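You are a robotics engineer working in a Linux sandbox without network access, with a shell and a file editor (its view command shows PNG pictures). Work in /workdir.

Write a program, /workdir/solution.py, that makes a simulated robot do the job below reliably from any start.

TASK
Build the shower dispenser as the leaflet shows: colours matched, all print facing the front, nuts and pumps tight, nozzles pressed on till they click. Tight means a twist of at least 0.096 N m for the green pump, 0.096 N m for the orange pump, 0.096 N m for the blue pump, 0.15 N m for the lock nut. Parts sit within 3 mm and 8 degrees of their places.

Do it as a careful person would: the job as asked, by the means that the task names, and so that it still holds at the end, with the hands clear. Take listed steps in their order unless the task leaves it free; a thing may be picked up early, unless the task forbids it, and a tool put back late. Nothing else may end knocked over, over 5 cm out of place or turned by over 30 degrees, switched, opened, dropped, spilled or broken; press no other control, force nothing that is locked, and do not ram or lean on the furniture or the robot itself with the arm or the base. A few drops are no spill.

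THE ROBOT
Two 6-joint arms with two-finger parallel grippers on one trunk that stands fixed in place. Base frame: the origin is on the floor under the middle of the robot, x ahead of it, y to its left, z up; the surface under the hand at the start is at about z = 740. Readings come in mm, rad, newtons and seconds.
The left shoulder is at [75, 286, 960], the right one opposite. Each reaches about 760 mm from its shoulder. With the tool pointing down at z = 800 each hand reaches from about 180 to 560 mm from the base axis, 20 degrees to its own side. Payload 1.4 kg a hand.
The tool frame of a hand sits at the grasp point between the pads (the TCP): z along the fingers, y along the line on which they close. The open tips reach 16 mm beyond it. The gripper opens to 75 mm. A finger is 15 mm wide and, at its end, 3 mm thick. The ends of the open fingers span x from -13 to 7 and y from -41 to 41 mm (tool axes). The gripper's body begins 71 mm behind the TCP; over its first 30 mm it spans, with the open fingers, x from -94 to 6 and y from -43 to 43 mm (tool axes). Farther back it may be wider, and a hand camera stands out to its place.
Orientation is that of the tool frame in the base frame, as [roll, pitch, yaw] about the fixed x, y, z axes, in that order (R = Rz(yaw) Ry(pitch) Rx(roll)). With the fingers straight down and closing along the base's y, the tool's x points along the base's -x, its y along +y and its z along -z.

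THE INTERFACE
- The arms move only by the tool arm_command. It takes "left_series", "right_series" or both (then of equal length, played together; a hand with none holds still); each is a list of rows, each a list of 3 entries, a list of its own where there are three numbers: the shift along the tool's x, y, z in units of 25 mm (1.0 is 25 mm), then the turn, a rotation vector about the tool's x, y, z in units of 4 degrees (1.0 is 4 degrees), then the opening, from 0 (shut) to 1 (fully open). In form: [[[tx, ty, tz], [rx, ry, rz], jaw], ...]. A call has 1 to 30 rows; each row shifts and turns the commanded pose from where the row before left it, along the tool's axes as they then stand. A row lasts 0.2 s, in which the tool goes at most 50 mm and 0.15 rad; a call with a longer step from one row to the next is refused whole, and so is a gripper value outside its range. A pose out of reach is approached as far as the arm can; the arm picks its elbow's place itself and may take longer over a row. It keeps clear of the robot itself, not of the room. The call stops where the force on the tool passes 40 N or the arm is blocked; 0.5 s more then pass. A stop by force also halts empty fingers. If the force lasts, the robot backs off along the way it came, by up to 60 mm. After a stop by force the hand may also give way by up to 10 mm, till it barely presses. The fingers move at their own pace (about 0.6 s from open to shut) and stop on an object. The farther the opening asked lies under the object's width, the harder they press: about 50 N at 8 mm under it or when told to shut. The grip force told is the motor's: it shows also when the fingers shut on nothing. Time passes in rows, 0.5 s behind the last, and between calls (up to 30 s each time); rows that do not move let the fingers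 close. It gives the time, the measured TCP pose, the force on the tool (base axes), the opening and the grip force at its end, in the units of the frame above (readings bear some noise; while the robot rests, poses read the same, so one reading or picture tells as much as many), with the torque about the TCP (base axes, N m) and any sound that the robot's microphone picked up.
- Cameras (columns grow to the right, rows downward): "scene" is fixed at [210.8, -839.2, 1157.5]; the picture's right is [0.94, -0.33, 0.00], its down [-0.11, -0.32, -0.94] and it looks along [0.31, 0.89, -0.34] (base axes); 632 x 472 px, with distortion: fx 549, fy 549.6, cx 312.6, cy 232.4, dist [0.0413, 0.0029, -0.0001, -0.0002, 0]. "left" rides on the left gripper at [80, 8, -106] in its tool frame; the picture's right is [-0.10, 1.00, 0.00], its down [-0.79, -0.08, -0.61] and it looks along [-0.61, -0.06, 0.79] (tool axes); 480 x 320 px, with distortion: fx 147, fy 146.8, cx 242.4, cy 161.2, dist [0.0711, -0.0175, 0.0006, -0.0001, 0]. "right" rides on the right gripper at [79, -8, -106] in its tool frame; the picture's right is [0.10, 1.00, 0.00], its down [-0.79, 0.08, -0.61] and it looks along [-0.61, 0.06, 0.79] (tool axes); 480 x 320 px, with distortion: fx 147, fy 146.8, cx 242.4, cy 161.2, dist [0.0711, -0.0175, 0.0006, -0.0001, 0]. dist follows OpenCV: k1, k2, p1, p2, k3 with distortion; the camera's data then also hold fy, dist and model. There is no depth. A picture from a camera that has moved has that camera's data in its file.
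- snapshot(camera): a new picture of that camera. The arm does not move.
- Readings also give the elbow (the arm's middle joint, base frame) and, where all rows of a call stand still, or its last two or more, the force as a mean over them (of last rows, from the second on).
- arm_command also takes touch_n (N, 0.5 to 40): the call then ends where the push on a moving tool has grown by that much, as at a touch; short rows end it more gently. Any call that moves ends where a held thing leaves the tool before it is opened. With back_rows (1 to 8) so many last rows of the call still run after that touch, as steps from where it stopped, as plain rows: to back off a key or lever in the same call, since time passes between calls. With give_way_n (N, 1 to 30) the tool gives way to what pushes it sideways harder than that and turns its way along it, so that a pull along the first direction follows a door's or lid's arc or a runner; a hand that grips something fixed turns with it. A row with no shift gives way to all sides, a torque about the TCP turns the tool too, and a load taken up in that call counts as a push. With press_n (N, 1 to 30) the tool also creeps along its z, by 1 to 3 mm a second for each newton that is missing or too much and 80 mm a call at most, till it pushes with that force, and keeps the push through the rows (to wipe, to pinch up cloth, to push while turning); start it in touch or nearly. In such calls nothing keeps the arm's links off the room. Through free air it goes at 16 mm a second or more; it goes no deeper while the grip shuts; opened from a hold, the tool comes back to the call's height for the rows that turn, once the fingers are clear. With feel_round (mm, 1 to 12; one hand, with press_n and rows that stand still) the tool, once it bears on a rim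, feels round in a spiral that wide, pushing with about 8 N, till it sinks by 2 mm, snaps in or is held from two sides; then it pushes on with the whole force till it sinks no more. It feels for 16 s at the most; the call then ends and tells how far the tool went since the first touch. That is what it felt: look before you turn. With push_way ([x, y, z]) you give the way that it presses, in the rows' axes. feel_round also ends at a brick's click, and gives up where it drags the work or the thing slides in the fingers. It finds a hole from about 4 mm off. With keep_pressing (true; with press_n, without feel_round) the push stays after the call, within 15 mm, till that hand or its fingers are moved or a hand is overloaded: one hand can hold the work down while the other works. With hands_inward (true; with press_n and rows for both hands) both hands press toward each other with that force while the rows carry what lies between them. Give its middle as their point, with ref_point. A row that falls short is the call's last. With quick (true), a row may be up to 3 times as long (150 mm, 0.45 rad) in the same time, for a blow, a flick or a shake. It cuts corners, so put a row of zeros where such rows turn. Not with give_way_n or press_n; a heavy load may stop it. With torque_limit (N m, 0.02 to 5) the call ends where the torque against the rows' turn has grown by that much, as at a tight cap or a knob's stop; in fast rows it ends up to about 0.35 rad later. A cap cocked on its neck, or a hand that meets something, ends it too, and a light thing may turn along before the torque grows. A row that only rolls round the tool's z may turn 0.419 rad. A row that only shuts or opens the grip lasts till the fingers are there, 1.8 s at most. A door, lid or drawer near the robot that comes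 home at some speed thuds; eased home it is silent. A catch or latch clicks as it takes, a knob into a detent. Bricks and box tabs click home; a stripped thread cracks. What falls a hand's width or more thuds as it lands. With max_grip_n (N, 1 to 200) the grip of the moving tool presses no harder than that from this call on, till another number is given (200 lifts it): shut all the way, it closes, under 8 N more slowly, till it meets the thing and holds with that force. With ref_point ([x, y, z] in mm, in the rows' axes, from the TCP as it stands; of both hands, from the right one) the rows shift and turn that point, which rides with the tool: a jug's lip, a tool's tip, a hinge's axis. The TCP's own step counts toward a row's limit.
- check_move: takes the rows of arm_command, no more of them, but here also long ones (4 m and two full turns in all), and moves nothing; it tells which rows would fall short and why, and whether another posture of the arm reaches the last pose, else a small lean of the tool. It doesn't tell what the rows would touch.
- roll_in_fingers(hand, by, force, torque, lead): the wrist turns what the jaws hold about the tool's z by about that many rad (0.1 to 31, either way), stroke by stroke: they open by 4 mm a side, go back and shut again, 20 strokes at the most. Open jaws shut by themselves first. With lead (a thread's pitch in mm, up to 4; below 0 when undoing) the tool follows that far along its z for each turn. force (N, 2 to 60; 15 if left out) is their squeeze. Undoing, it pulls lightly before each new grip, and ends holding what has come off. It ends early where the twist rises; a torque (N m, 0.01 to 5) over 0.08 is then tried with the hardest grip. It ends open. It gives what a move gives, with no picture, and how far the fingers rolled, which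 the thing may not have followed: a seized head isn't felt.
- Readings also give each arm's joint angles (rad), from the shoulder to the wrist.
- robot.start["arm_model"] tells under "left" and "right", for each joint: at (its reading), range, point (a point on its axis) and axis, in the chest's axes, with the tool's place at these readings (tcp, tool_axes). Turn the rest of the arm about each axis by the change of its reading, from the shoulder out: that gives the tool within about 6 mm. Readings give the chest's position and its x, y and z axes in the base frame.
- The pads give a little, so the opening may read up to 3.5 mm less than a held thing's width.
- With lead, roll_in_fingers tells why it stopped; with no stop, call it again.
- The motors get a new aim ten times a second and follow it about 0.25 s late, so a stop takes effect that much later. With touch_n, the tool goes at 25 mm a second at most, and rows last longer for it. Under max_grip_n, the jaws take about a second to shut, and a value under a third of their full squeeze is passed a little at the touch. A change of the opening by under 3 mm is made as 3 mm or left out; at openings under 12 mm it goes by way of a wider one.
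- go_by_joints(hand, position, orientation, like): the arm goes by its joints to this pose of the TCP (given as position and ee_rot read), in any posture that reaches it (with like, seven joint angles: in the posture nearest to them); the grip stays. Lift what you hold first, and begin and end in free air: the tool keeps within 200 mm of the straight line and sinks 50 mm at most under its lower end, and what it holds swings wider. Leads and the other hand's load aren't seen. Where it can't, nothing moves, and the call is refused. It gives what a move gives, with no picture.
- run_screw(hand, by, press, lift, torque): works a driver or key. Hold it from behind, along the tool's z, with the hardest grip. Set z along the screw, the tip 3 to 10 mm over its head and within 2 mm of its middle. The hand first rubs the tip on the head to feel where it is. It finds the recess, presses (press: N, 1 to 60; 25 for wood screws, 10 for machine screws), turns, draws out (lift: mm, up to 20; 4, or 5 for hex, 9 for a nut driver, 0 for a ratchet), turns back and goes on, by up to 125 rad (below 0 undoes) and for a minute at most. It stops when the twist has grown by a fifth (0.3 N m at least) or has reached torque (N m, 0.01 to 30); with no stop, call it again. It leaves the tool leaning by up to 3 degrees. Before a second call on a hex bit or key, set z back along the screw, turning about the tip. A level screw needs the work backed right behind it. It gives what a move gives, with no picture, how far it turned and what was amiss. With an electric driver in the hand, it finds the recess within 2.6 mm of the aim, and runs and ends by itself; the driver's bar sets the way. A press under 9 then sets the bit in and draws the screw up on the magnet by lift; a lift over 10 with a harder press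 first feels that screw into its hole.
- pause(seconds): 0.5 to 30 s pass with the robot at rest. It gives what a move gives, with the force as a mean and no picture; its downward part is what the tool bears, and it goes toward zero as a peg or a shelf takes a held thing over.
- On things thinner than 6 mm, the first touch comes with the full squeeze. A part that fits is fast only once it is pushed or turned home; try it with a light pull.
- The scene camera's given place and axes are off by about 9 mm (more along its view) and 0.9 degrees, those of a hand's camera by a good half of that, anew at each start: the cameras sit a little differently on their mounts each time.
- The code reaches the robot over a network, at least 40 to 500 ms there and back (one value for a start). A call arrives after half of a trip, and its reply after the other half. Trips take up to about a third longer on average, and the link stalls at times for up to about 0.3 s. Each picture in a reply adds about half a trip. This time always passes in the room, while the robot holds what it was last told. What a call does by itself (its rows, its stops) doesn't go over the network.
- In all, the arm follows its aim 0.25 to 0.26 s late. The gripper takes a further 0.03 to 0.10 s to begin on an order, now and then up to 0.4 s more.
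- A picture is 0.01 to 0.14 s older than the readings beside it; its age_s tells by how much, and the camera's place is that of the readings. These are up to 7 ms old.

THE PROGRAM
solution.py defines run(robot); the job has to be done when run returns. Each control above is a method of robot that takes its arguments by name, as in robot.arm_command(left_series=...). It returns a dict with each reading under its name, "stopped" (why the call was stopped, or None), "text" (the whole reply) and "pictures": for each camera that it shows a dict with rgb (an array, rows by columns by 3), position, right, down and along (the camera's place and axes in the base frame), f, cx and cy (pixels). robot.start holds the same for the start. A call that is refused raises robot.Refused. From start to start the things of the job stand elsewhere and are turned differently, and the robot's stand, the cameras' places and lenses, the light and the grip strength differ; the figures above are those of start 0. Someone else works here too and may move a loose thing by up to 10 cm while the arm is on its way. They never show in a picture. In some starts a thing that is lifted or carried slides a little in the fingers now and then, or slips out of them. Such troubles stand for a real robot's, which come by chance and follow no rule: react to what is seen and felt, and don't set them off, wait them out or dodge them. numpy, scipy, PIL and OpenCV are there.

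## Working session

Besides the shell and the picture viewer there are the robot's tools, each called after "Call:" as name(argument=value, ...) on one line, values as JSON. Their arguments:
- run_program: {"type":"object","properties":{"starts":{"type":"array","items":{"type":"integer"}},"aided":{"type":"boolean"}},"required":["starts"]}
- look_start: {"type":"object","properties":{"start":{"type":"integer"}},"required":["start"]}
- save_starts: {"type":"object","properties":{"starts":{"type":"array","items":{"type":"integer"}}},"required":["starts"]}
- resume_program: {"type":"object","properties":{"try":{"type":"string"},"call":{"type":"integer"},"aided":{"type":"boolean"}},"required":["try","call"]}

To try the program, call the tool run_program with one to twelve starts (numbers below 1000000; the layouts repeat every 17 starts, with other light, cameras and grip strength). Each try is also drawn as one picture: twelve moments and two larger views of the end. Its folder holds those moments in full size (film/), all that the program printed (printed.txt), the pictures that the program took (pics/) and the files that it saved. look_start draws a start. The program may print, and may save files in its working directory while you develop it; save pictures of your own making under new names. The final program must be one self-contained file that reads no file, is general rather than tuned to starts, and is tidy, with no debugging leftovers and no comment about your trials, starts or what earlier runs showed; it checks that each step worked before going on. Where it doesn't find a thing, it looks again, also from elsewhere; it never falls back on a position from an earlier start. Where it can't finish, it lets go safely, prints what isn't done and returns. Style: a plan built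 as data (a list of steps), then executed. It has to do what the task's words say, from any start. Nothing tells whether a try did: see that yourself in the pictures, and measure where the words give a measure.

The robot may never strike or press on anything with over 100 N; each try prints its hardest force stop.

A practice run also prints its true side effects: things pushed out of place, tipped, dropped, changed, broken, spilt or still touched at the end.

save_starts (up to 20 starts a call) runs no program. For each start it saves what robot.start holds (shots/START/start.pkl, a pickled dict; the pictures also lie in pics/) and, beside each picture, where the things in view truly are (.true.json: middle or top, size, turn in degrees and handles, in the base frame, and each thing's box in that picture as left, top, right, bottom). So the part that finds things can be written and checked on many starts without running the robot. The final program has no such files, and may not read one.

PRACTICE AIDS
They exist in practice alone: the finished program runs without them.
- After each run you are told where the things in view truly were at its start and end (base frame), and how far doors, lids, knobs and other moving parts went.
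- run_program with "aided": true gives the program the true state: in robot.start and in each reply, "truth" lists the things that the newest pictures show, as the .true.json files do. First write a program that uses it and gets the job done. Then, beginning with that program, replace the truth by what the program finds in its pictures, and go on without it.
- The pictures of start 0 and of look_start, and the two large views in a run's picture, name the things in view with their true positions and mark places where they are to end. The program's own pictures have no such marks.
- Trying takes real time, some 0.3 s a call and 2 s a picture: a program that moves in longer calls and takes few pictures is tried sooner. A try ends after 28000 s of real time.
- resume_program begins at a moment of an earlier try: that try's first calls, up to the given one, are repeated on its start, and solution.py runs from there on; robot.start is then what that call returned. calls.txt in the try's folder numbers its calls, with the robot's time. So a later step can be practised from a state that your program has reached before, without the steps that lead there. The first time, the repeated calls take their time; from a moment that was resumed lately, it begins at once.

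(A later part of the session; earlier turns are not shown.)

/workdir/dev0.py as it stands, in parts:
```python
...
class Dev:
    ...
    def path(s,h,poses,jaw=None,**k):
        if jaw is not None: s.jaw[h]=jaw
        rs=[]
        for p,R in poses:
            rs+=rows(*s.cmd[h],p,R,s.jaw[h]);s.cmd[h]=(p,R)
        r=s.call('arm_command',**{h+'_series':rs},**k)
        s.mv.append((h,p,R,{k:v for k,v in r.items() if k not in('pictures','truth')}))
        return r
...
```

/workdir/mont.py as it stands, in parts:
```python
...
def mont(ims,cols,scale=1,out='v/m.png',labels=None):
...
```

Call:
run_program(starts=[1105,1106,1107,1108,1109,1112,1113,1115,1116,1118,1119,1120], aided=false)

```text
start 1105: the program ran to its end; ended at 1473 s after 647 calls; force stops 0; side effects: none; picture: runs/037_start1105/film.png
truly, at the start (base frame, mm): dispenser stand middle [494.0, -27.0, 806.0], turned 118.0 degrees; green flask middle [272.0, 368.0, 805.0], turned -168.0 degrees; green nameplate middle [400.0, 155.0, 758.0], turned -90.0 degrees; orange flask middle [558.0, 228.0, 805.0], turned 85.0 degrees; orange nameplate middle [400.0, 305.0, 758.0], turned -90.0 degrees; blue flask middle [300.0, 276.0, 805.0], turned 62.0 degrees; blue nameplate middle [400.0, 230.0, 758.0], turned -90.0 degrees; lock bar middle [325.0, -50.0, 753.0], turned -90.0 degrees; green pump middle [555.0, -375.0, 817.0], turned -90.0 degrees; green nozzle middle [463.0, -318.0, 749.0], turned -90.0 degrees; orange pump middle [555.0, -265.0, 817.0], turned -90.0 degrees; orange nozzle middle [473.0, -382.0, 749.0], turned -128.0 degrees; blue pump middle [555.0, -320.0, 817.0], turned -90.0 degrees; blue nozzle middle [485.0, -191.0, 749.0], turned 54.0 degrees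; lock nut middle [354.0, -227.0, 748.0], turned -84.0 degrees; lock nut middle [405.0, -246.0, 748.0], turned -120.0 degrees
truly, at the end (base frame, mm): dispenser stand middle [458.0, -55.0, 806.0], turned -91.0 degrees; green flask middle [467.0, 7.0, 811.0], turned -92.0 degrees; green nameplate middle [426.0, 8.0, 760.0], turned -91.0 degrees; orange flask middle [467.0, -54.0, 811.0], turned -91.0 degrees; orange nameplate middle [425.0, -54.0, 760.0], turned -91.0 degrees; blue flask middle [465.0, -117.0, 811.0], turned -92.0 degrees; blue nameplate middle [423.0, -115.0, 760.0], turned -91.0 degrees; lock bar middle [466.0, -54.0, 856.0], turned -91.0 degrees; green pump middle [467.0, 7.0, 831.0], turned -35.0 degrees; green nozzle middle [455.0, 8.0, 898.0], turned -92.0 degrees; orange pump middle [467.0, -54.0, 831.0], turned -66.0 degrees; orange nozzle middle [455.0, -54.0, 897.0], turned -90.0 degrees; blue pump middle [465.0, -117.0, 831.0], turned -62.0 degrees; blue nozzle middle [453.0, -116.0, 898.0], turned -92.0 degrees; lock nut middle [464.0, -161.0, 867.0], turned -106.0 degrees; lock nut middle [468.0, 51.0, 867.0], turned -101.0 degrees
orange pump, attempt 1: the orange pump is not on its thread
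The dispenser is built.

start 1106: the program ran to its end; ended at 1382 s after 626 calls; force stops 0; side effects: none; picture: runs/037_start1106/film.png
truly, at the start (base frame, mm): dispenser stand middle [417.0, -165.0, 806.0], turned -76.0 degrees; green flask middle [554.0, -209.0, 805.0], turned 7.0 degrees; green nameplate middle [350.0, 55.0, 758.0], turned -90.0 degrees; orange flask middle [240.0, 94.0, 805.0], turned 19.0 degrees; orange nameplate middle [350.0, 205.0, 758.0], turned -90.0 degrees; blue flask middle [527.0, 4.0, 805.0], turned -170.0 degrees; blue nameplate middle [350.0, 130.0, 758.0], turned -90.0 degrees; lock bar middle [275.0, -150.0, 753.0], turned -90.0 degrees; green pump middle [505.0, -475.0, 817.0], turned -90.0 degrees; green nozzle middle [304.0, -366.0, 749.0], turned -94.0 degrees; orange pump middle [505.0, -365.0, 817.0], turned -90.0 degrees; orange nozzle middle [387.0, -435.0, 749.0], turned -98.0 degrees; blue pump middle [505.0, -420.0, 817.0], turned -90.0 degrees; blue nozzle middle [384.0, -343.0, 749.0], turned -86.0 degrees; lock nut middle [283.0, -305.0, 748.0], turned -117.0 degrees; lock nut middle [230.0, -377.0, 748.0], turned -113.0 degrees
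truly, at the end (base frame, mm): dispenser stand middle [416.0, -165.0, 806.0], turned -75.0 degrees; green flask middle [408.0, -103.0, 811.0], turned -77.0 degrees; green nameplate middle [368.0, -113.0, 760.0], turned -76.0 degrees; orange flask middle [424.0, -163.0, 811.0], turned -76.0 degrees; orange nameplate middle [385.0, -174.0, 760.0], turned -75.0 degrees; blue flask middle [440.0, -223.0, 811.0], turned -77.0 degrees; blue nameplate middle [400.0, -233.0, 760.0], turned -76.0 degrees; lock bar middle [423.0, -163.0, 856.0], turned -75.0 degrees; green pump middle [408.0, -103.0, 831.0], turned -46.0 degrees; green nozzle middle [397.0, -106.0, 897.0], turned -74.0 degrees; orange pump middle [424.0, -163.0, 831.0], turned -56.0 degrees; orange nozzle middle [413.0, -166.0, 898.0], turned -76.0 degrees; blue pump middle [440.0, -223.0, 831.0], turned -70.0 degrees; blue nozzle middle [428.0, -226.0, 897.0], turned -76.0 degrees; lock nut middle [451.0, -265.0, 867.0], turned -165.0 degrees; lock nut middle [397.0, -60.0, 867.0], turned 42.0 degrees
bar, attempt 1: the bar slipped out of the fingers
green pump, attempt 1: the arm was stopped: stopped in row 20 (right hand): the held thing left the tool; the commanded pose is now the measured one
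green pump, attempt 2: the arm was stopped: stopped in row 13 (right hand): the held thing left the tool; the commanded pose is now the measured one
green pump, attempt 3: the arm was stopped: stopped in row 13 (right hand): the held thing left the tool; the commanded pose is now the measured one
green pump, attempt 4: the arm was stopped: stopped in row 12 (right hand): the held thing left the tool; the commanded pose is now the measured one
green pump, attempt 5: the arm was stopped: stopped in row 12 (right hand): the held thing left the tool; the commanded pose is now the measured one
green pump, attempt 6: the arm was stopped: stopped in row 14 (right hand): the held thing left the tool; the commanded pose is now the measured one
The dispenser is built.

start 1107: the program ran to its end; ended at 1641 s after 676 calls; force stops 0; side effects: none; picture: runs/037_start1107/film.png
truly, at the start (base frame, mm): dispenser stand middle [479.0, 7.0, 806.0], turned 77.0 degrees; green flask middle [640.0, 275.0, 805.0], turned 37.0 degrees; green nameplate middle [400.0, 205.0, 758.0], turned -90.0 degrees; orange flask middle [615.0, 142.0, 805.0], turned -66.0 degrees; orange nameplate middle [400.0, 355.0, 758.0], turned -90.0 degrees; blue flask middle [590.0, -113.0, 805.0], turned -97.0 degrees; blue nameplate middle [400.0, 280.0, 758.0], turned -90.0 degrees; lock bar middle [327.0, 3.0, 753.0], turned -91.0 degrees; green pump middle [555.0, -325.0, 817.0], turned -90.0 degrees; green nozzle middle [387.0, -165.0, 749.0], turned 71.0 degrees; orange pump middle [555.0, -215.0, 817.0], turned -90.0 degrees; orange nozzle middle [450.0, -278.0, 749.0], turned -59.0 degrees; blue pump middle [555.0, -270.0, 817.0], turned -90.0 degrees; blue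 nozzle middle [463.0, -212.0, 749.0], turned -101.0 degrees; lock nut middle [314.0, -186.0, 748.0], turned -124.0 degrees; lock nut middle [391.0, -321.0, 748.0], turned -95.0 degrees
truly, at the end (base frame, mm): dispenser stand middle [456.0, 7.0, 806.0], turned -88.0 degrees; green flask middle [462.0, 69.0, 811.0], turned -89.0 degrees; green nameplate middle [421.0, 68.0, 760.0], turned -87.0 degrees; orange flask middle [464.0, 7.0, 811.0], turned -89.0 degrees; orange nameplate middle [424.0, 6.0, 760.0], turned -88.0 degrees; blue flask middle [467.0, -54.0, 811.0], turned -88.0 degrees; blue nameplate middle [426.0, -56.0, 760.0], turned -89.0 degrees; lock bar middle [463.0, 7.0, 856.0], turned -88.0 degrees; green pump middle [462.0, 69.0, 831.0], turned -42.0 degrees; green nozzle middle [451.0, 69.0, 898.0], turned -88.0 degrees; orange pump middle [464.0, 7.0, 831.0], turned -60.0 degrees; orange nozzle middle [453.0, 7.0, 897.0], turned -88.0 degrees; blue pump middle [467.0, -54.0, 831.0], turned -57.0 degrees; blue nozzle middle [455.0, -54.0, 898.0], turned -88.0 degrees; lock nut middle [468.0, -99.0, 867.0], turned -137.0 degrees; lock nut middle [461.0, 113.0, 867.0], turned -70.0 degrees
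bar, attempt 1: the bar slipped out of the fingers
bar, attempt 2: no grasp takes the bar to its place
The dispenser is built.

start 1108: the program ran to its end; ended at 1492 s after 695 calls; force stops 0; side effects: none; picture: runs/037_start1108/film.png
truly, at the start (base frame, mm): dispenser stand middle [512.0, -106.0, 806.0], turned 97.0 degrees; green flask middle [528.0, 136.0, 805.0], turned 19.0 degrees; green nameplate middle [400.0, 105.0, 758.0], turned -90.0 degrees; orange flask middle [331.0, 280.0, 805.0], turned 97.0 degrees; orange nameplate middle [400.0, 255.0, 758.0], turned -90.0 degrees; blue flask middle [291.0, 171.0, 805.0], turned -113.0 degrees; blue nameplate middle [400.0, 180.0, 758.0], turned -90.0 degrees; lock bar middle [325.0, -100.0, 753.0], turned -90.0 degrees; green pump middle [555.0, -425.0, 817.0], turned -90.0 degrees; green nozzle middle [347.0, -353.0, 749.0], turned -112.0 degrees; orange pump middle [555.0, -315.0, 817.0], turned -90.0 degrees; orange nozzle middle [350.0, -452.0, 749.0], turned 31.0 degrees; blue pump middle [555.0, -370.0, 817.0], turned -90.0 degrees; blue nozzle middle [483.0, -331.0, 749.0], turned -85.0 degrees; lock nut middle [413.0, -217.0, 748.0], turned 179.0 degrees; lock nut middle [275.0, -351.0, 748.0], turned -118.0 degrees
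truly, at the end (base frame, mm): dispenser stand middle [462.0, -113.0, 806.0], turned -92.0 degrees; green flask middle [473.0, -51.0, 811.0], turned -93.0 degrees; green nameplate middle [431.0, -50.0, 760.0], turned -92.0 degrees; orange flask middle [471.0, -113.0, 811.0], turned -93.0 degrees; orange nameplate middle [430.0, -112.0, 760.0], turned -92.0 degrees; blue flask middle [468.0, -175.0, 811.0], turned -93.0 degrees; blue nameplate middle [426.0, -173.0, 760.0], turned -92.0 degrees; lock bar middle [471.0, -114.0, 856.0], turned -92.0 degrees; green pump middle [473.0, -51.0, 831.0], turned -43.0 degrees; green nozzle middle [461.0, -51.0, 898.0], turned -92.0 degrees; orange pump middle [471.0, -113.0, 831.0], turned -60.0 degrees; orange nozzle middle [459.0, -113.0, 898.0], turned -92.0 degrees; blue pump middle [468.0, -175.0, 831.0], turned -67.0 degrees; blue nozzle middle [456.0, -175.0, 897.0], turned -93.0 degrees; lock nut middle [474.0, -7.0, 867.0], turned -166.0 degrees; lock nut middle [466.0, -219.0, 867.0], turned -12.0 degrees
blue nameplate, attempt 1: the blue nameplate did not go in
The dispenser is built.

start 1109: the program ran to its end; ended at 1325 s after 606 calls; force stops 0; side effects: none; picture: runs/037_start1109/film.png
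truly, at the start (base frame, mm): dispenser stand middle [471.0, -92.0, 806.0], turned -2.0 degrees; green flask middle [560.0, 220.0, 805.0], turned -104.0 degrees; green nameplate middle [350.0, 55.0, 758.0], turned -90.0 degrees; orange flask middle [279.0, 198.0, 805.0], turned 135.0 degrees; orange nameplate middle [350.0, 205.0, 758.0], turned -90.0 degrees; blue flask middle [409.0, -203.0, 805.0], turned -149.0 degrees; blue nameplate middle [350.0, 130.0, 758.0], turned -90.0 degrees; lock bar middle [275.0, -150.0, 753.0], turned -90.0 degrees; green pump middle [505.0, -475.0, 817.0], turned -90.0 degrees; green nozzle middle [340.0, -417.0, 749.0], turned 162.0 degrees; orange pump middle [505.0, -365.0, 817.0], turned -90.0 degrees; orange nozzle middle [416.0, -473.0, 749.0], turned 62.0 degrees; blue pump middle [505.0, -420.0, 817.0], turned -90.0 degrees; blue nozzle middle [521.0, -245.0, 749.0], turned -108.0 degrees; lock nut middle [424.0, -303.0, 748.0], turned 143.0 degrees; lock nut middle [471.0, -298.0, 748.0], turned -70.0 degrees
truly, at the end (base frame, mm): dispenser stand middle [441.0, -16.0, 806.0], turned -94.0 degrees; green flask middle [453.0, 45.0, 811.0], turned -94.0 degrees; green nameplate middle [412.0, 47.0, 760.0], turned -94.0 degrees; orange flask middle [450.0, -17.0, 811.0], turned -94.0 degrees; orange nameplate middle [408.0, -14.0, 760.0], turned -94.0 degrees; blue flask middle [446.0, -79.0, 811.0], turned -94.0 degrees; blue nameplate middle [405.0, -77.0, 760.0], turned -93.0 degrees; lock bar middle [449.0, -16.0, 856.0], turned -93.0 degrees; green pump middle [453.0, 45.0, 831.0], turned -20.0 degrees; green nozzle middle [442.0, 46.0, 897.0], turned -93.0 degrees; orange pump middle [450.0, -17.0, 831.0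], turned -33.0 degrees; orange nozzle middle [438.0, -16.0, 897.0], turned -94.0 degrees; blue pump middle [446.0, -79.0, 831.0], turned -53.0 degrees; blue nozzle middle [434.0, -78.0, 897.0], turned -94.0 degrees; lock nut middle [456.0, 89.0, 867.0], turned -158.0 degrees; lock nut middle [443.0, -123.0, 867.0], turned -42.0 degrees
green flask, attempt 1: the stand is not where it was
The dispenser is built.

start 1112: the program ran to its end; ended at 1521 s after 619 calls; force stops 0; side effects: none; picture: runs/037_start1112/film.png
truly, at the start (base frame, mm): dispenser stand middle [442.0, -193.0, 806.0], turned 160.0 degrees; green flask middle [413.0, -30.0, 805.0], turned 80.0 degrees; green nameplate middle [350.0, 55.0, 758.0], turned -90.0 degrees; orange flask middle [347.0, -24.0, 805.0], turned -88.0 degrees; orange nameplate middle [350.0, 205.0, 758.0], turned -90.0 degrees; blue flask middle [282.0, 288.0, 805.0], turned -174.0 degrees; blue nameplate middle [350.0, 130.0, 758.0], turned -90.0 degrees; lock bar middle [275.0, -150.0, 753.0], turned -90.0 degrees; green pump middle [505.0, -475.0, 817.0], turned -90.0 degrees; green nozzle middle [450.0, -310.0, 749.0], turned -70.0 degrees; orange pump middle [505.0, -365.0, 817.0], turned -90.0 degrees; orange nozzle middle [331.0, -504.0, 749.0], turned 42.0 degrees; blue pump middle [505.0, -420.0, 817.0], turned -90.0 degrees; blue nozzle middle [382.0, -335.0, 749.0], turned -62.0 degrees; lock nut middle [261.0, -327.0, 748.0], turned -75.0 degrees; lock nut middle [215.0, -363.0, 748.0], turned -71.0 degrees
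truly, at the end (base frame, mm): dispenser stand middle [472.0, -120.0, 806.0], turned -93.0 degrees; green flask middle [484.0, -59.0, 811.0], turned -93.0 degrees; green nameplate middle [443.0, -56.0, 760.0], turned -94.0 degrees; orange flask middle [481.0, -121.0, 811.0], turned -94.0 degrees; orange nameplate middle [440.0, -119.0, 760.0], turned -92.0 degrees; blue flask middle [477.0, -183.0, 811.0], turned -94.0 degrees; blue nameplate middle [437.0, -180.0, 760.0], turned -93.0 degrees; lock bar middle [481.0, -121.0, 856.0], turned -93.0 degrees; green pump middle [484.0, -59.0, 831.0], turned -40.0 degrees; green nozzle middle [472.0, -58.0, 898.0], turned -94.0 degrees; orange pump middle [481.0, -121.0, 831.0], turned -54.0 degrees; orange nozzle middle [469.0, -120.0, 897.0], turned -92.0 degrees; blue pump middle [477.0, -183.0, 831.0], turned -68.0 degrees; blue nozzle middle [466.0, -182.0, 898.0], turned -93.0 degrees; lock nut middle [475.0, -227.0, 867.0], turned -17.0 degrees; lock nut middle [486.0, -15.0, 867.0], turned 86.0 degrees
green pump, attempt 1: the arm was stopped: stopped in row 18 (right hand): the held thing left the tool; the commanded pose is now the measured one
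The dispenser is built.

start 1113: the program ran to its end; ended at 2061 s after 775 calls; force stops 0; side effects: none; picture: runs/037_start1113/film.png
truly, at the start (base frame, mm): dispenser stand middle [574.0, 77.0, 806.0], turned 62.0 degrees; green flask middle [750.0, 352.0, 805.0], turned 162.0 degrees; green nameplate middle [450.0, 255.0, 758.0], turned -90.0 degrees; orange flask middle [333.0, 388.0, 805.0], turned -90.0 degrees; orange nameplate middle [450.0, 405.0, 758.0], turned -90.0 degrees; blue flask middle [594.0, 324.0, 805.0], turned 173.0 degrees; blue nameplate middle [450.0, 330.0, 758.0], turned -90.0 degrees; lock bar middle [375.0, 50.0, 753.0], turned -90.0 degrees; green pump middle [605.0, -275.0, 817.0], turned -90.0 degrees; green nozzle middle [450.0, -206.0, 749.0], turned -20.0 degrees; orange pump middle [605.0, -165.0, 817.0], turned -90.0 degrees; orange nozzle middle [511.0, -282.0, 749.0], turned -94.0 degrees; blue pump middle [605.0, -220.0, 817.0], turned -90.0 degrees; blue nozzle middle [438.0, -102.0, 749.0], turned -86.0 degrees; lock nut middle [447.0, -42.0, 748.0], turned -59.0 degrees; lock nut middle [338.0, -185.0, 748.0], turned -2.0 degrees
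truly, at the end (base frame, mm): dispenser stand middle [486.0, 62.0, 806.0], turned -89.0 degrees; green flask middle [493.0, 125.0, 811.0], turned -89.0 degrees; green nameplate middle [451.0, 124.0, 760.0], turned -89.0 degrees; orange flask middle [494.0, 62.0, 811.0], turned -89.0 degrees; orange nameplate middle [453.0, 61.0, 760.0], turned -88.0 degrees; blue flask middle [495.0, 0.0, 811.0], turned -89.0 degrees; blue nameplate middle [454.0, 0.0, 760.0], turned -89.0 degrees; lock bar middle [494.0, 62.0, 856.0], turned -89.0 degrees; green pump middle [493.0, 125.0, 831.0], turned -48.0 degrees; green nozzle middle [481.0, 124.0, 898.0], turned -88.0 degrees; orange pump middle [494.0, 62.0, 831.0], turned -59.0 degrees; orange nozzle middle [483.0, 61.0, 898.0], turned -88.0 degrees; blue pump middle [495.0, 0.0, 831.0], turned -44.0 degrees; blue nozzle middle [484.0, 0.0, 897.0], turned -88.0 degrees; lock nut middle [492.0, 168.0, 867.0], turned -93.0 degrees; lock nut middle [496.0, -43.0, 867.0], turned 22.0 degrees
green nameplate, attempt 1: the green nameplate did not go all the way down
green nameplate, attempt 2: the green nameplate did not go all the way down
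blue nameplate, attempt 1: the fingers did not close on the blue nameplate
The dispenser is built.

start 1115: the program ran to its end; ended at 1855 s after 675 calls; force stops 1, the hardest at 40 N; side effects: none; picture: runs/037_start1115/film.png
truly, at the start (base frame, mm): dispenser stand middle [554.0, -16.0, 806.0], turned -126.0 degrees; green flask middle [483.0, 263.0, 805.0], turned -114.0 degrees; green nameplate middle [400.0, 155.0, 758.0], turned -90.0 degrees; orange flask middle [527.0, 372.0, 805.0], turned -82.0 degrees; orange nameplate middle [400.0, 305.0, 758.0], turned -90.0 degrees; blue flask middle [494.0, 169.0, 805.0], turned 179.0 degrees; blue nameplate middle [400.0, 230.0, 758.0], turned -90.0 degrees; lock bar middle [325.0, -50.0, 753.0], turned -90.0 degrees; green pump middle [555.0, -375.0, 817.0], turned -90.0 degrees; green nozzle middle [384.0, -342.0, 749.0], turned -66.0 degrees; orange pump middle [555.0, -265.0, 817.0], turned -90.0 degrees; orange nozzle middle [467.0, -313.0, 749.0], turned 128.0 degrees; blue pump middle [555.0, -320.0, 817.0], turned -90.0 degrees; blue nozzle middle [458.0, -204.0, 749.0], turned -88.0 degrees; lock nut middle [511.0, -172.0, 748.0], turned -95.0 degrees; lock nut middle [368.0, -238.0, 748.0], turned -97.0 degrees
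truly, at the end (base frame, mm): dispenser stand middle [435.0, -39.0, 806.0], turned -91.0 degrees; green flask middle [444.0, 24.0, 811.0], turned -91.0 degrees; green nameplate middle [403.0, 24.0, 760.0], turned -90.0 degrees; orange flask middle [443.0, -38.0, 811.0], turned -91.0 degrees; orange nameplate middle [403.0, -38.0, 760.0], turned -91.0 degrees; blue flask middle [442.0, -101.0, 811.0], turned -91.0 degrees; blue nameplate middle [401.0, -101.0, 760.0], turned -91.0 degrees; lock bar middle [268.0, -350.0, 743.0], turned 150.0 degrees; green pump middle [555.0, -375.0, 817.0], turned -90.0 degrees; green nozzle middle [384.0, -342.0, 749.0], turned -66.0 degrees; orange pump middle [555.0, -265.0, 817.0], turned -90.0 degrees; orange nozzle middle [467.0, -313.0, 749.0], turned 128.0 degrees; blue pump middle [555.0, -320.0, 817.0], turned -90.0 degrees; blue nozzle middle [458.0, -204.0, 749.0], turned -88.0 degrees; lock nut middle [511.0, -172.0, 748.0], turned -95.0 degrees; lock nut middle [368.0, -238.0, 748.0], turned -97.0 degrees
bar, attempt 1: the bar did not go in
bar, attempt 2: the bar did not go in
bar, attempt 3: the bar did not go in
bar, attempt 4: the bar did not go in
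bar, attempt 5: the bar did not go in
bar, attempt 6: the bar did not go in
bar, attempt 7: the bar did not go in
bar, attempt 8: the arm was stopped: stopped in row 12 (right hand): the force on the tool passed its limit at 40 N (the readings are from after the stop); the commanded pose is now the measured one
bar, attempt 9: the bar did not go in
bar, attempt 10: the bar did not go in
Not done: bar, first nut, second nut, green pump, orange pump, blue pump, green nozzle, orange nozzle, blue nozzle

start 1116: the program ran to its end; ended at 1525 s after 622 calls; force stops 0; side effects: none; picture: runs/037_start1116/film.png
truly, at the start (base frame, mm): dispenser stand middle [439.0, -151.0, 806.0], turned 165.0 degrees; green flask middle [458.0, 4.0, 805.0], turned 28.0 degrees; green nameplate middle [300.0, 105.0, 758.0], turned -90.0 degrees; orange flask middle [559.0, 324.0, 805.0], turned -73.0 degrees; orange nameplate middle [300.0, 255.0, 758.0], turned -90.0 degrees; blue flask middle [419.0, 123.0, 805.0], turned 85.0 degrees; blue nameplate middle [300.0, 180.0, 758.0], turned -90.0 degrees; lock bar middle [225.0, -100.0, 753.0], turned -90.0 degrees; green pump middle [455.0, -425.0, 817.0], turned -90.0 degrees; green nozzle middle [370.0, -369.0, 749.0], turned -88.0 degrees; orange pump middle [455.0, -315.0, 817.0], turned -90.0 degrees; orange nozzle middle [365.0, -465.0, 749.0], turned -106.0 degrees; blue pump middle [455.0, -370.0, 817.0], turned -90.0 degrees; blue nozzle middle [322.0, -291.0, 749.0], turned -162.0 degrees; lock nut middle [255.0, -278.0, 748.0], turned -64.0 degrees; lock nut middle [300.0, -363.0, 748.0], turned -110.0 degrees
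truly, at the end (base frame, mm): dispenser stand middle [426.0, -85.0, 806.0], turned -92.0 degrees; green flask middle [436.0, -24.0, 811.0], turned -92.0 degrees; green nameplate middle [395.0, -22.0, 760.0], turned -91.0 degrees; orange flask middle [434.0, -86.0, 811.0], turned -92.0 degrees; orange nameplate middle [393.0, -85.0, 760.0], turned -91.0 degrees; blue flask middle [433.0, -147.0, 811.0], turned -93.0 degrees; blue nameplate middle [391.0, -146.0, 760.0], turned -91.0 degrees; lock bar middle [433.0, -85.0, 856.0], turned -92.0 degrees; green pump middle [436.0, -24.0, 831.0], turned -32.0 degrees; green nozzle middle [424.0, -24.0, 897.0], turned -90.0 degrees; orange pump middle [434.0, -86.0, 831.0], turned -54.0 degrees; orange nozzle middle [422.0, -86.0, 898.0], turned -90.0 degrees; blue pump middle [433.0, -147.0, 831.0], turned -62.0 degrees; blue nozzle middle [421.0, -147.0, 897.0], turned -91.0 degrees; lock nut middle [437.0, 20.0, 867.0], turned -73.0 degrees; lock nut middle [431.0, -192.0, 867.0], turned -70.0 degrees
orange pump, attempt 1: the fingers lost the thing that they were to turn
orange pump, attempt 2: the arm was stopped: stopped (right hand): the held thing left the tool; the commanded pose is now the measured one
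The dispenser is built.

start 1118: the program ran to its end; ended at 523 s after 221 calls; force stops 0; side effects: none; picture: runs/037_start1118/film.png
truly, at the start (base frame, mm): dispenser stand middle [469.0, -44.0, 806.0], turned 90.0 degrees; green flask middle [404.0, 150.0, 805.0], turned -48.0 degrees; green nameplate middle [300.0, 105.0, 758.0], turned -90.0 degrees; orange flask middle [232.0, 195.0, 805.0], turned 136.0 degrees; orange nameplate middle [300.0, 255.0, 758.0], turned -90.0 degrees; blue flask middle [335.0, -192.0, 805.0], turned -111.0 degrees; blue nameplate middle [300.0, 180.0, 758.0], turned -90.0 degrees; lock bar middle [225.0, -100.0, 753.0], turned -90.0 degrees; green pump middle [455.0, -425.0, 817.0], turned -90.0 degrees; green nozzle middle [345.0, -365.0, 749.0], turned -62.0 degrees; orange pump middle [455.0, -315.0, 817.0], turned -90.0 degrees; orange nozzle middle [256.0, -459.0, 749.0], turned -94.0 degrees; blue pump middle [455.0, -370.0, 817.0], turned -90.0 degrees; blue nozzle middle [394.0, -259.0, 749.0], turned -57.0 degrees; lock nut middle [292.0, -312.0, 748.0], turned 132.0 degrees; lock nut middle [229.0, -271.0, 748.0], turned -122.0 degrees
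truly, at the end (base frame, mm): dispenser stand middle [215.0, 308.0, 806.0], turned 93.0 degrees; green flask middle [404.0, 150.0, 805.0], turned -48.0 degrees; green nameplate middle [300.0, 105.0, 758.0], turned -90.0 degrees; orange flask middle [236.0, 53.0, 770.0], turned 48.0 degrees; orange nameplate middle [300.0, 255.0, 758.0], turned -90.0 degrees; blue flask middle [335.0, -192.0, 805.0], turned -111.0 degrees; blue nameplate middle [300.0, 180.0, 758.0], turned -90.0 degrees; lock bar middle [223.0, -103.0, 753.0], turned -89.0 degrees; green pump middle [455.0, -425.0, 817.0], turned -90.0 degrees; green nozzle middle [345.0, -365.0, 749.0], turned -62.0 degrees; orange pump middle [455.0, -315.0, 817.0], turned -90.0 degrees; orange nozzle middle [256.0, -459.0, 749.0], turned -94.0 degrees; blue pump middle [455.0, -370.0, 817.0], turned -90.0 degrees; blue nozzle middle [394.0, -259.0, 749.0], turned -57.0 degrees; lock nut middle [292.0, -312.0, 748.0], turned 132.0 degrees; lock nut middle [229.0, -271.0, 748.0], turned -122.0 degrees
stand, attempt 1: the arm was stopped: stopped in row 18 (left hand): the arm was blocked; the commanded pose is now the measured one
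stand, attempt 2: the stand was not found
stand, attempt 3: the arm was stopped: stopped in row 6 (left hand): the held thing left the tool; the commanded pose is now the measured one
stand, attempt 4: there is no room to slide the stand to a good site
stand, attempt 5: there is no room to slide the stand to a good site
stand, attempt 6: there is no room to slide the stand to a good site
stand, attempt 7: there is no room to slide the stand to a good site
stand, attempt 8: there is no room to slide the stand to a good site
stand, attempt 9: there is no room to slide the stand to a good site
stand, attempt 10: there is no room to slide the stand to a good site
Not done: stand, green flask, orange flask, blue flask, green nameplate, orange nameplate, blue nameplate, bar, first nut, second nut, green pump, orange pump, blue pump, green nozzle, orange nozzle, blue nozzle

start 1119: the program ran to its end; ended at 1683 s after 714 calls; force stops 0; side effects: none; picture: runs/037_start1119/film.png
truly, at the start (base frame, mm): dispenser stand middle [489.0, 62.0, 806.0], turned 171.0 degrees; green flask middle [491.0, 192.0, 805.0], turned -152.0 degrees; green nameplate middle [350.0, 255.0, 758.0], turned -90.0 degrees; orange flask middle [519.0, 277.0, 805.0], turned 13.0 degrees; orange nameplate middle [350.0, 405.0, 758.0], turned -90.0 degrees; blue flask middle [235.0, 422.0, 805.0], turned 31.0 degrees; blue nameplate middle [350.0, 330.0, 758.0], turned -90.0 degrees; lock bar middle [275.0, 50.0, 753.0], turned -90.0 degrees; green pump middle [505.0, -275.0, 817.0], turned -90.0 degrees; green nozzle middle [334.0, -195.0, 749.0], turned -177.0 degrees; orange pump middle [505.0, -165.0, 817.0], turned -90.0 degrees; orange nozzle middle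 [383.0, -262.0, 749.0], turned -71.0 degrees; blue pump middle [505.0, -220.0, 817.0], turned -90.0 degrees; blue nozzle middle [350.0, -124.0, 749.0], turned -76.0 degrees; lock nut middle [445.0, -40.0, 748.0], turned -39.0 degrees; lock nut middle [246.0, -104.0, 748.0], turned -97.0 degrees
truly, at the end (base frame, mm): dispenser stand middle [448.0, 44.0, 806.0], turned -92.0 degrees; green flask middle [458.0, 106.0, 811.0], turned -93.0 degrees; green nameplate middle [417.0, 108.0, 760.0], turned -92.0 degrees; orange flask middle [456.0, 44.0, 811.0], turned -93.0 degrees; orange nameplate middle [415.0, 46.0, 760.0], turned -93.0 degrees; blue flask middle [454.0, -18.0, 811.0], turned -92.0 degrees; blue nameplate middle [412.0, -17.0, 760.0], turned -92.0 degrees; lock bar middle [455.0, 44.0, 856.0], turned -92.0 degrees; green pump middle [458.0, 106.0, 831.0], turned -52.0 degrees; green nozzle middle [447.0, 107.0, 897.0], turned -91.0 degrees; orange pump middle [456.0, 44.0, 831.0], turned -68.0 degrees; orange nozzle middle [444.0, 44.0, 897.0], turned -92.0 degrees; blue pump middle [454.0, -18.0, 831.0], turned -78.0 degrees; blue nozzle middle [441.0, -17.0, 897.0], turned -91.0 degrees; lock nut middle [452.0, -62.0, 867.0], turned -86.0 degrees; lock nut middle [460.0, 150.0, 867.0], turned -52.0 degrees
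green nameplate, attempt 1: the green nameplate did not go in
green nozzle, attempt 1: the fingers did not get round the green nozzle
The dispenser is built.

start 1120: the program ran to its end; ended at 1892 s after 841 calls; force stops 0; side effects: none; picture: runs/037_start1120/film.png
truly, at the start (base frame, mm): dispenser stand middle [503.0, -16.0, 806.0], turned -87.0 degrees; green flask middle [277.0, 215.0, 782.0], turned 146.0 degrees; green nameplate middle [300.0, 83.0, 758.0], turned -90.0 degrees; orange flask middle [373.0, 123.0, 805.0], turned 75.0 degrees; orange nameplate middle [302.0, 254.0, 758.0], turned -90.0 degrees; blue flask middle [354.0, -172.0, 805.0], turned 13.0 degrees; blue nameplate middle [302.0, 154.0, 758.0], turned -90.0 degrees; lock bar middle [225.0, -100.0, 753.0], turned -90.0 degrees; green pump middle [455.0, -425.0, 817.0], turned -90.0 degrees; green nozzle middle [346.0, -382.0, 749.0], turned -71.0 degrees; orange pump middle [455.0, -315.0, 817.0], turned -90.0 degrees; orange nozzle middle [280.0, -465.0, 749.0], turned -106.0 degrees; blue pump middle [455.0, -370.0, 817.0], turned -90.0 degrees; blue nozzle middle [319.0, -238.0, 749.0], turned -63.0 degrees; lock nut middle [283.0, -286.0, 748.0], turned -98.0 degrees; lock nut middle [244.0, -416.0, 748.0], turned 82.0 degrees
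truly, at the end (base frame, mm): dispenser stand middle [475.0, -35.0, 806.0], turned -90.0 degrees; green flask middle [484.0, 27.0, 811.0], turned -90.0 degrees; green nameplate middle [443.0, 27.0, 760.0], turned -90.0 degrees; orange flask middle [483.0, -35.0, 811.0], turned -90.0 degrees; orange nameplate middle [442.0, -34.0, 760.0], turned -91.0 degrees; blue flask middle [483.0, -96.0, 811.0], turned -91.0 degrees; blue nameplate middle [442.0, -96.0, 760.0], turned -90.0 degrees; lock bar middle [482.0, -35.0, 856.0], turned -90.0 degrees; green pump middle [484.0, 27.0, 831.0], turned -46.0 degrees; green nozzle middle [472.0, 27.0, 898.0], turned -89.0 degrees; orange pump middle [483.0, -35.0, 831.0], turned -58.0 degrees; orange nozzle middle [471.0, -35.0, 898.0], turned -89.0 degrees; blue pump middle [483.0, -96.0, 831.0], turned -47.0 degrees; blue nozzle middle [471.0, -96.0, 897.0], turned -90.0 degrees; lock nut middle [483.0, 71.0, 867.0], turned -13.0 degrees; lock nut middle [483.0, -141.0, 867.0], turned 167.0 degrees
green flask, attempt 1: the green flask did not go in
blue nameplate, attempt 1: no grasp takes the blue nameplate to its place
bar, attempt 1: the fingers did not get round the bar
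bar, attempt 2: the fingers did not get round the bar
The dispenser is built.
```

```bash
cd /workdir; ls runs/037_start1115/pics | wc -l; cat runs/037_start1118/calls.txt | sed -n 30,110p | tr '\n' ';'; echo; ls runs/037_start1118/pics | grep png | tr '\n' ' '; cat runs/037_start1118/pics/035_*.json
```

```text
384
30 53.4 s arm_command;31 53.7 s snapshot;32 56.5 s arm_command;33 56.7 s snapshot;34 89.7 s arm_command;35 95.8 s arm_command;36 96.0 s snapshot;37 97.8 s arm_command;38 100.3 s arm_command;39 101.4 s arm_command;40 104.0 s arm_command;41 108.9 s arm_command;42 110.0 s go_by_joints;43 111.0 s go_by_joints;44 112.3 s arm_command;45 121.7 s arm_command;46 127.6 s arm_command;47 127.8 s snapshot;48 133.6 s arm_command;49 133.8 s snapshot;50 136.2 s arm_command;51 136.4 s snapshot;52 139.5 s arm_command;53 139.7 s snapshot;54 143.3 s arm_command;55 143.6 s snapshot;56 151.2 s arm_command;57 151.4 s snapshot;58 159.2 s arm_command;59 159.4 s snapshot;60 168.4 s arm_command;61 170.9 s arm_command;62 172.0 s go_by_joints;63 172.9 s go_by_joints;64 174.0 s arm_command;65 174.2 s snapshot;66 178.6 s go_by_joints;67 179.5 s go_by_joints;68 183.5 s arm_command;69 184.6 s go_by_joints;70 185.6 s go_by_joints;71 186.9 s arm_command;72 187.1 s snapshot;73 193.9 s go_by_joints;74 194.8 s go_by_joints;75 199.0 s arm_command;76 200.1 s go_by_joints;77 201.1 s go_by_joints;78 202.4 s arm_command;79 202.6 s snapshot;80 208.0 s go_by_joints;81 208.9 s go_by_joints;82 212.1 s arm_command;83 213.2 s go_by_joints;84 214.1 s go_by_joints;85 215.2 s arm_command;86 215.4 s snapshot;87 220.0 s arm_command;88 221.1 s go_by_joints;89 222.1 s go_by_joints;90 224.4 s arm_command;91 224.6 s snapshot;92 228.9 s arm_command;93 230.1 s go_by_joints;94 231.0 s go_by_joints;95 232.1 s arm_command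;96 232.3 s snapshot;97 233.7 s go_by_joints;98 234.6 s go_by_joints;99 238.0 s arm_command;100 239.0 s go_by_joints;101 239.9 s go_by_joints;102 241.1 s arm_command;103 241.3 s snapshot;104 244.5 s arm_command;105 245.6 s go_by_joints;106 246.5 s go_by_joints;107 247.8 s arm_command;108 248.0 s snapshot;109 249.5 s go_by_joints;110 250.4 s go_by_joints;
000_left.png 000_right.png 000_scene.png 007_left.png 010_left.png 013_left.png 015_left.png 018_left.png 020_left.png 023_left.png 027_right.png 029_right.png 032_right.png 034_right.png 037_right.png 039_right.png 042_right.png 047_left.png 061_right.png 064_right.png 066_right.png 068_right.png 071_right.png 074_right.png 077_right.png 084_left.png 092_left.png 100_left.png 108_left.png 114_left.png 120_left.png 127_left.png 133_left.png 140_left.png 148_left.png 152_right.png 154_right.png 156_right.png 159_right.png 161_right.png 163_right.png 165_right.png 170_right.png 172_right.png 174_right.png 176_right.png 178_right.png 181_right.png 187_left.png 195_left.png 203_left.png 213_right.png 215_right.png 217_right.png 219_right.png 222_right.png 224_right.png 227_left.png 230_left.png 232_left.png 234_left.png 236_left.png 239_left.png 241_left.png 243_left.png 245_left.png 247_left.png 249_left.png 251_left.png 254_left.png cat: 'runs/037_start1118/pics/035_*.json': No such file or directory
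```

View /workdir/runs/037_start1118/film.png

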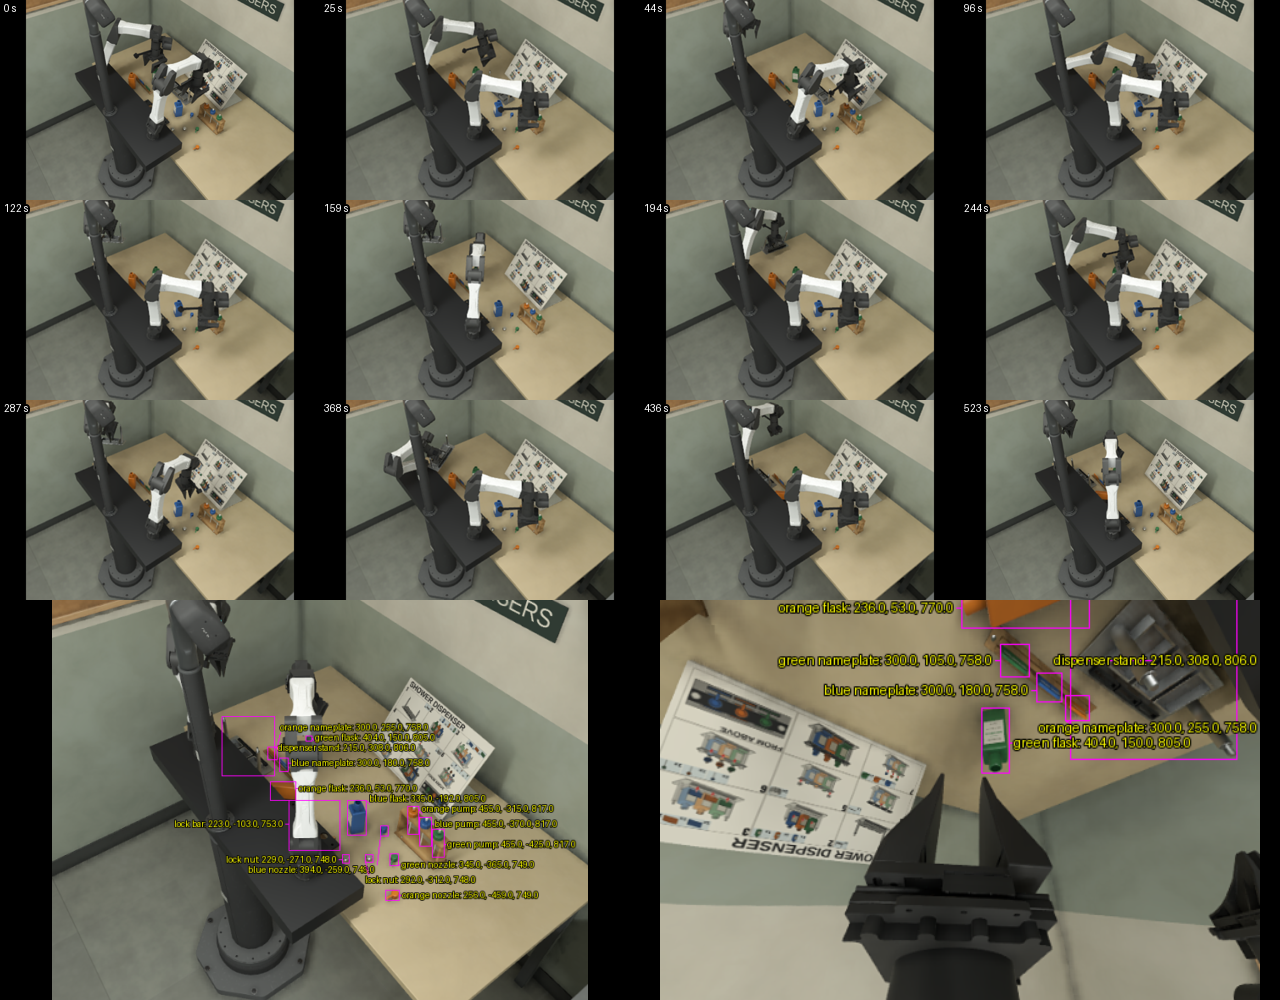

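View /workdir/runs/037_start1115/film.png

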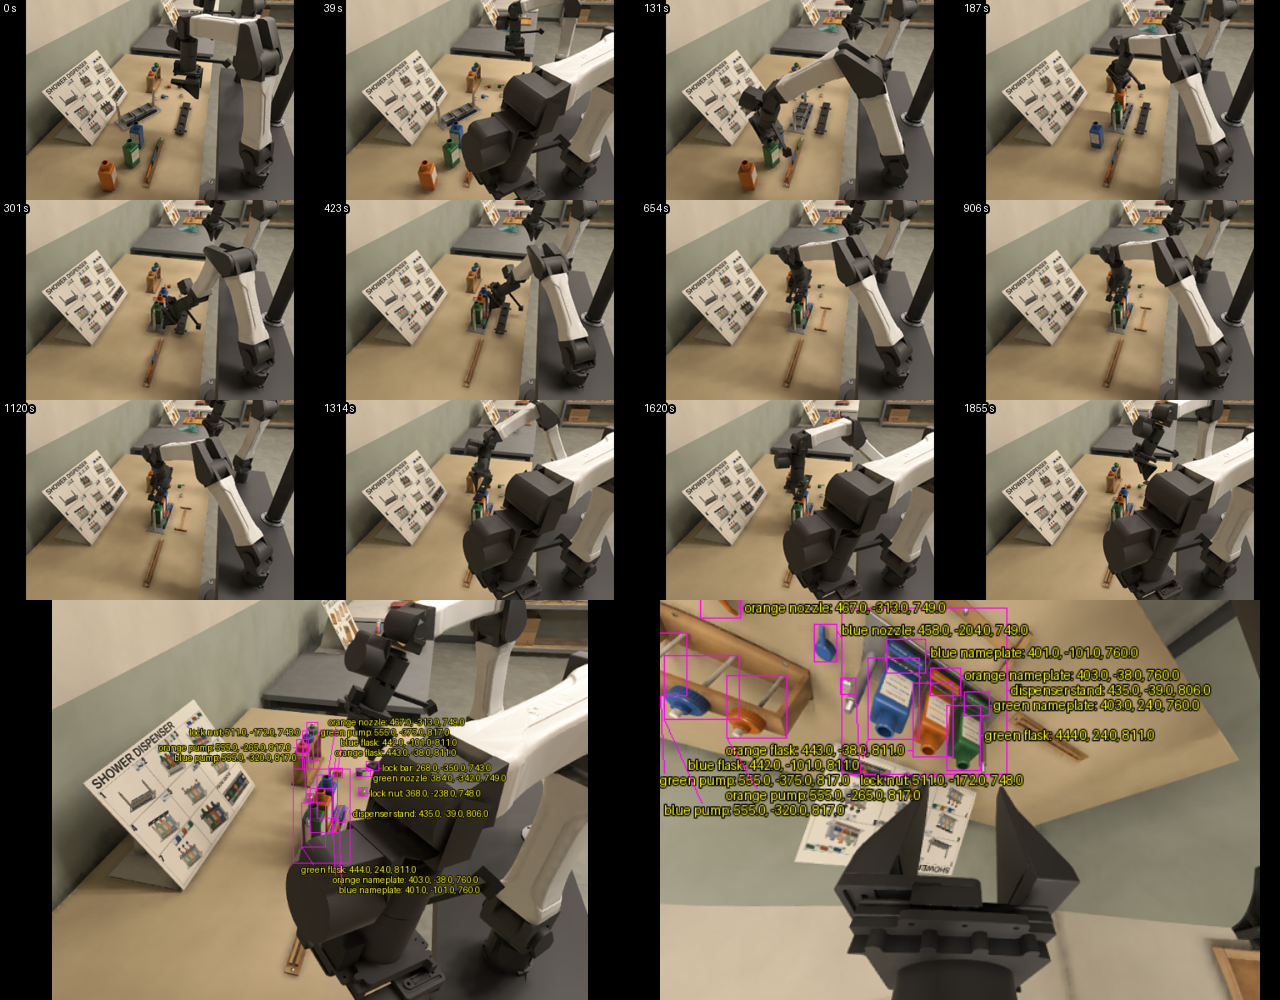

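```bash
cd /workdir; cat > pm.py <<'E'
from dev import *
import glob
run=sorted(glob.glob(f'runs/{sys.argv[1]}*'))[0];fs=sorted(glob.glob(run+'/pics/*.png'))[3:];idx=eval(sys.argv[2]);sc=float(sys.argv[3]);c=eval(sys.argv[4]) if len(sys.argv)>4 else (0,0,480,320)
ims=[cv2.resize(cv2.imread(fs[i])[c[1]:c[3],c[0]:c[2]],None,fx=sc,fy=sc,interpolation=cv2.INTER_CUBIC) for i in idx]
mont(ims,max(1,1440//ims[0].shape[1]),1,labels=[f'{i}:'+os.path.basename(fs[i])[:5] for i in idx])
E
grep snapshot runs/037_start1115/calls.txt | awk '{printf "%d:%s/%d ", NR-1,$1,$2}' | cut -c1-2500; echo; cat $(ls runs/037_start1115/pics/*.json | sed -n 80p); python3 pm.py 037_start1115 "range(66,86)" 0.75
```

```text
0:6/11 1:8/15 2:10/19 3:12/23 4:14/27 5:16/29 6:18/33 7:21/39 8:23/43 9:25/48 10:27/52 11:29/55 12:31/58 13:33/61 14:35/95 15:44/115 16:47/127 17:51/134 18:53/141 19:55/145 20:57/148 21:60/159 22:65/168 23:67/172 24:71/179 25:73/187 26:75/191 27:77/195 28:79/199 29:84/208 30:86/212 31:91/220 32:93/229 33:95/232 34:97/236 35:99/240 36:101/243 37:106/251 38:108/256 39:110/260 40:115/270 41:117/273 42:119/277 43:121/281 44:123/285 45:130/306 46:132/311 47:136/318 48:138/324 49:140/328 50:142/332 51:144/336 52:148/347 53:150/351 54:157/371 55:159/377 56:164/387 57:166/394 58:168/397 59:170/401 60:172/405 61:179/426 62:181/432 63:186/441 64:188/446 65:190/451 66:192/456 67:194/461 68:200/483 69:206/504 70:208/509 71:214/531 72:216/536 73:218/540 74:227/568 75:232/576 76:234/579 77:239/589 78:241/595 79:243/600 80:245/605 81:247/609 82:253/631 83:255/635 84:261/657 85:263/662 86:265/666 87:267/671 88:273/693 89:282/721 90:287/730 91:289/733 92:294/743 93:296/749 94:298/754 95:304/776 96:310/798 97:316/820 98:318/824 99:327/854 100:332/863 101:334/865 102:339/875 103:341/886 104:343/890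 105:345/894 106:351/916 107:353/921 108:359/943 109:361/947 110:363/952 111:369/974 112:378/1002 113:383/1011 114:385/1014 115:390/1024 116:392/1030 117:394/1035 118:396/1040 119:402/1062 120:404/1066 121:406/1071 122:412/1093 123:414/1098 124:416/1103 125:418/1108 126:424/1130 127:426/1136 128:428/1141 129:430/1146 130:439/1175 131:444/1185 132:448/1200 133:454/1212 134:456/1219 135:458/1225 136:464/1247 137:466/1252 138:468/1258 139:474/1281 140:476/1286 141:482/1308 142:484/1314 143:494/1348 144:499/1357 145:501/1361 146:506/1371 147:508/1381 148:510/1385 149:512/1389 150:514/1393 151:520/1414 152:526/1436 153:528/1440 154:534/1461 155:543/1490 156:548/1499 157:550/1502 158:555/1512 159:557/1521 160:559/1526 161:561/1530 162:563/1534 163:571/1558 164:576/1567 165:578/1570 166:583/1580 167:585/1589 168:587/1594 169:589/1598 170:595/1619 171:601/1641 172:607/1663 173:609/1666 174:611/1670 175:620/1699 176:625/1709 177:627/1711 178:632/1722 179:634/1731 180:636/1735 181:638/1739 182:644/1761 183:650/1782 184:652/1786 185:658/1808 186:660/1812 187:669/1841 188:674/1850 

{"position": [327.0, 379.0, 859.6], "right": [0.997, -0.0491, 0.0597], "down": [-0.0745, -0.4053, 0.9111], "along": [-0.0205, -0.9129, -0.4078], "f": 147.0, "cx": 242.4, "cy": 161.2, "fy": 146.8, "dist": [0.0711, -0.0175, 0.0006, -0.0001, 0], "model": "radial", "age_s": 0.016}
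```

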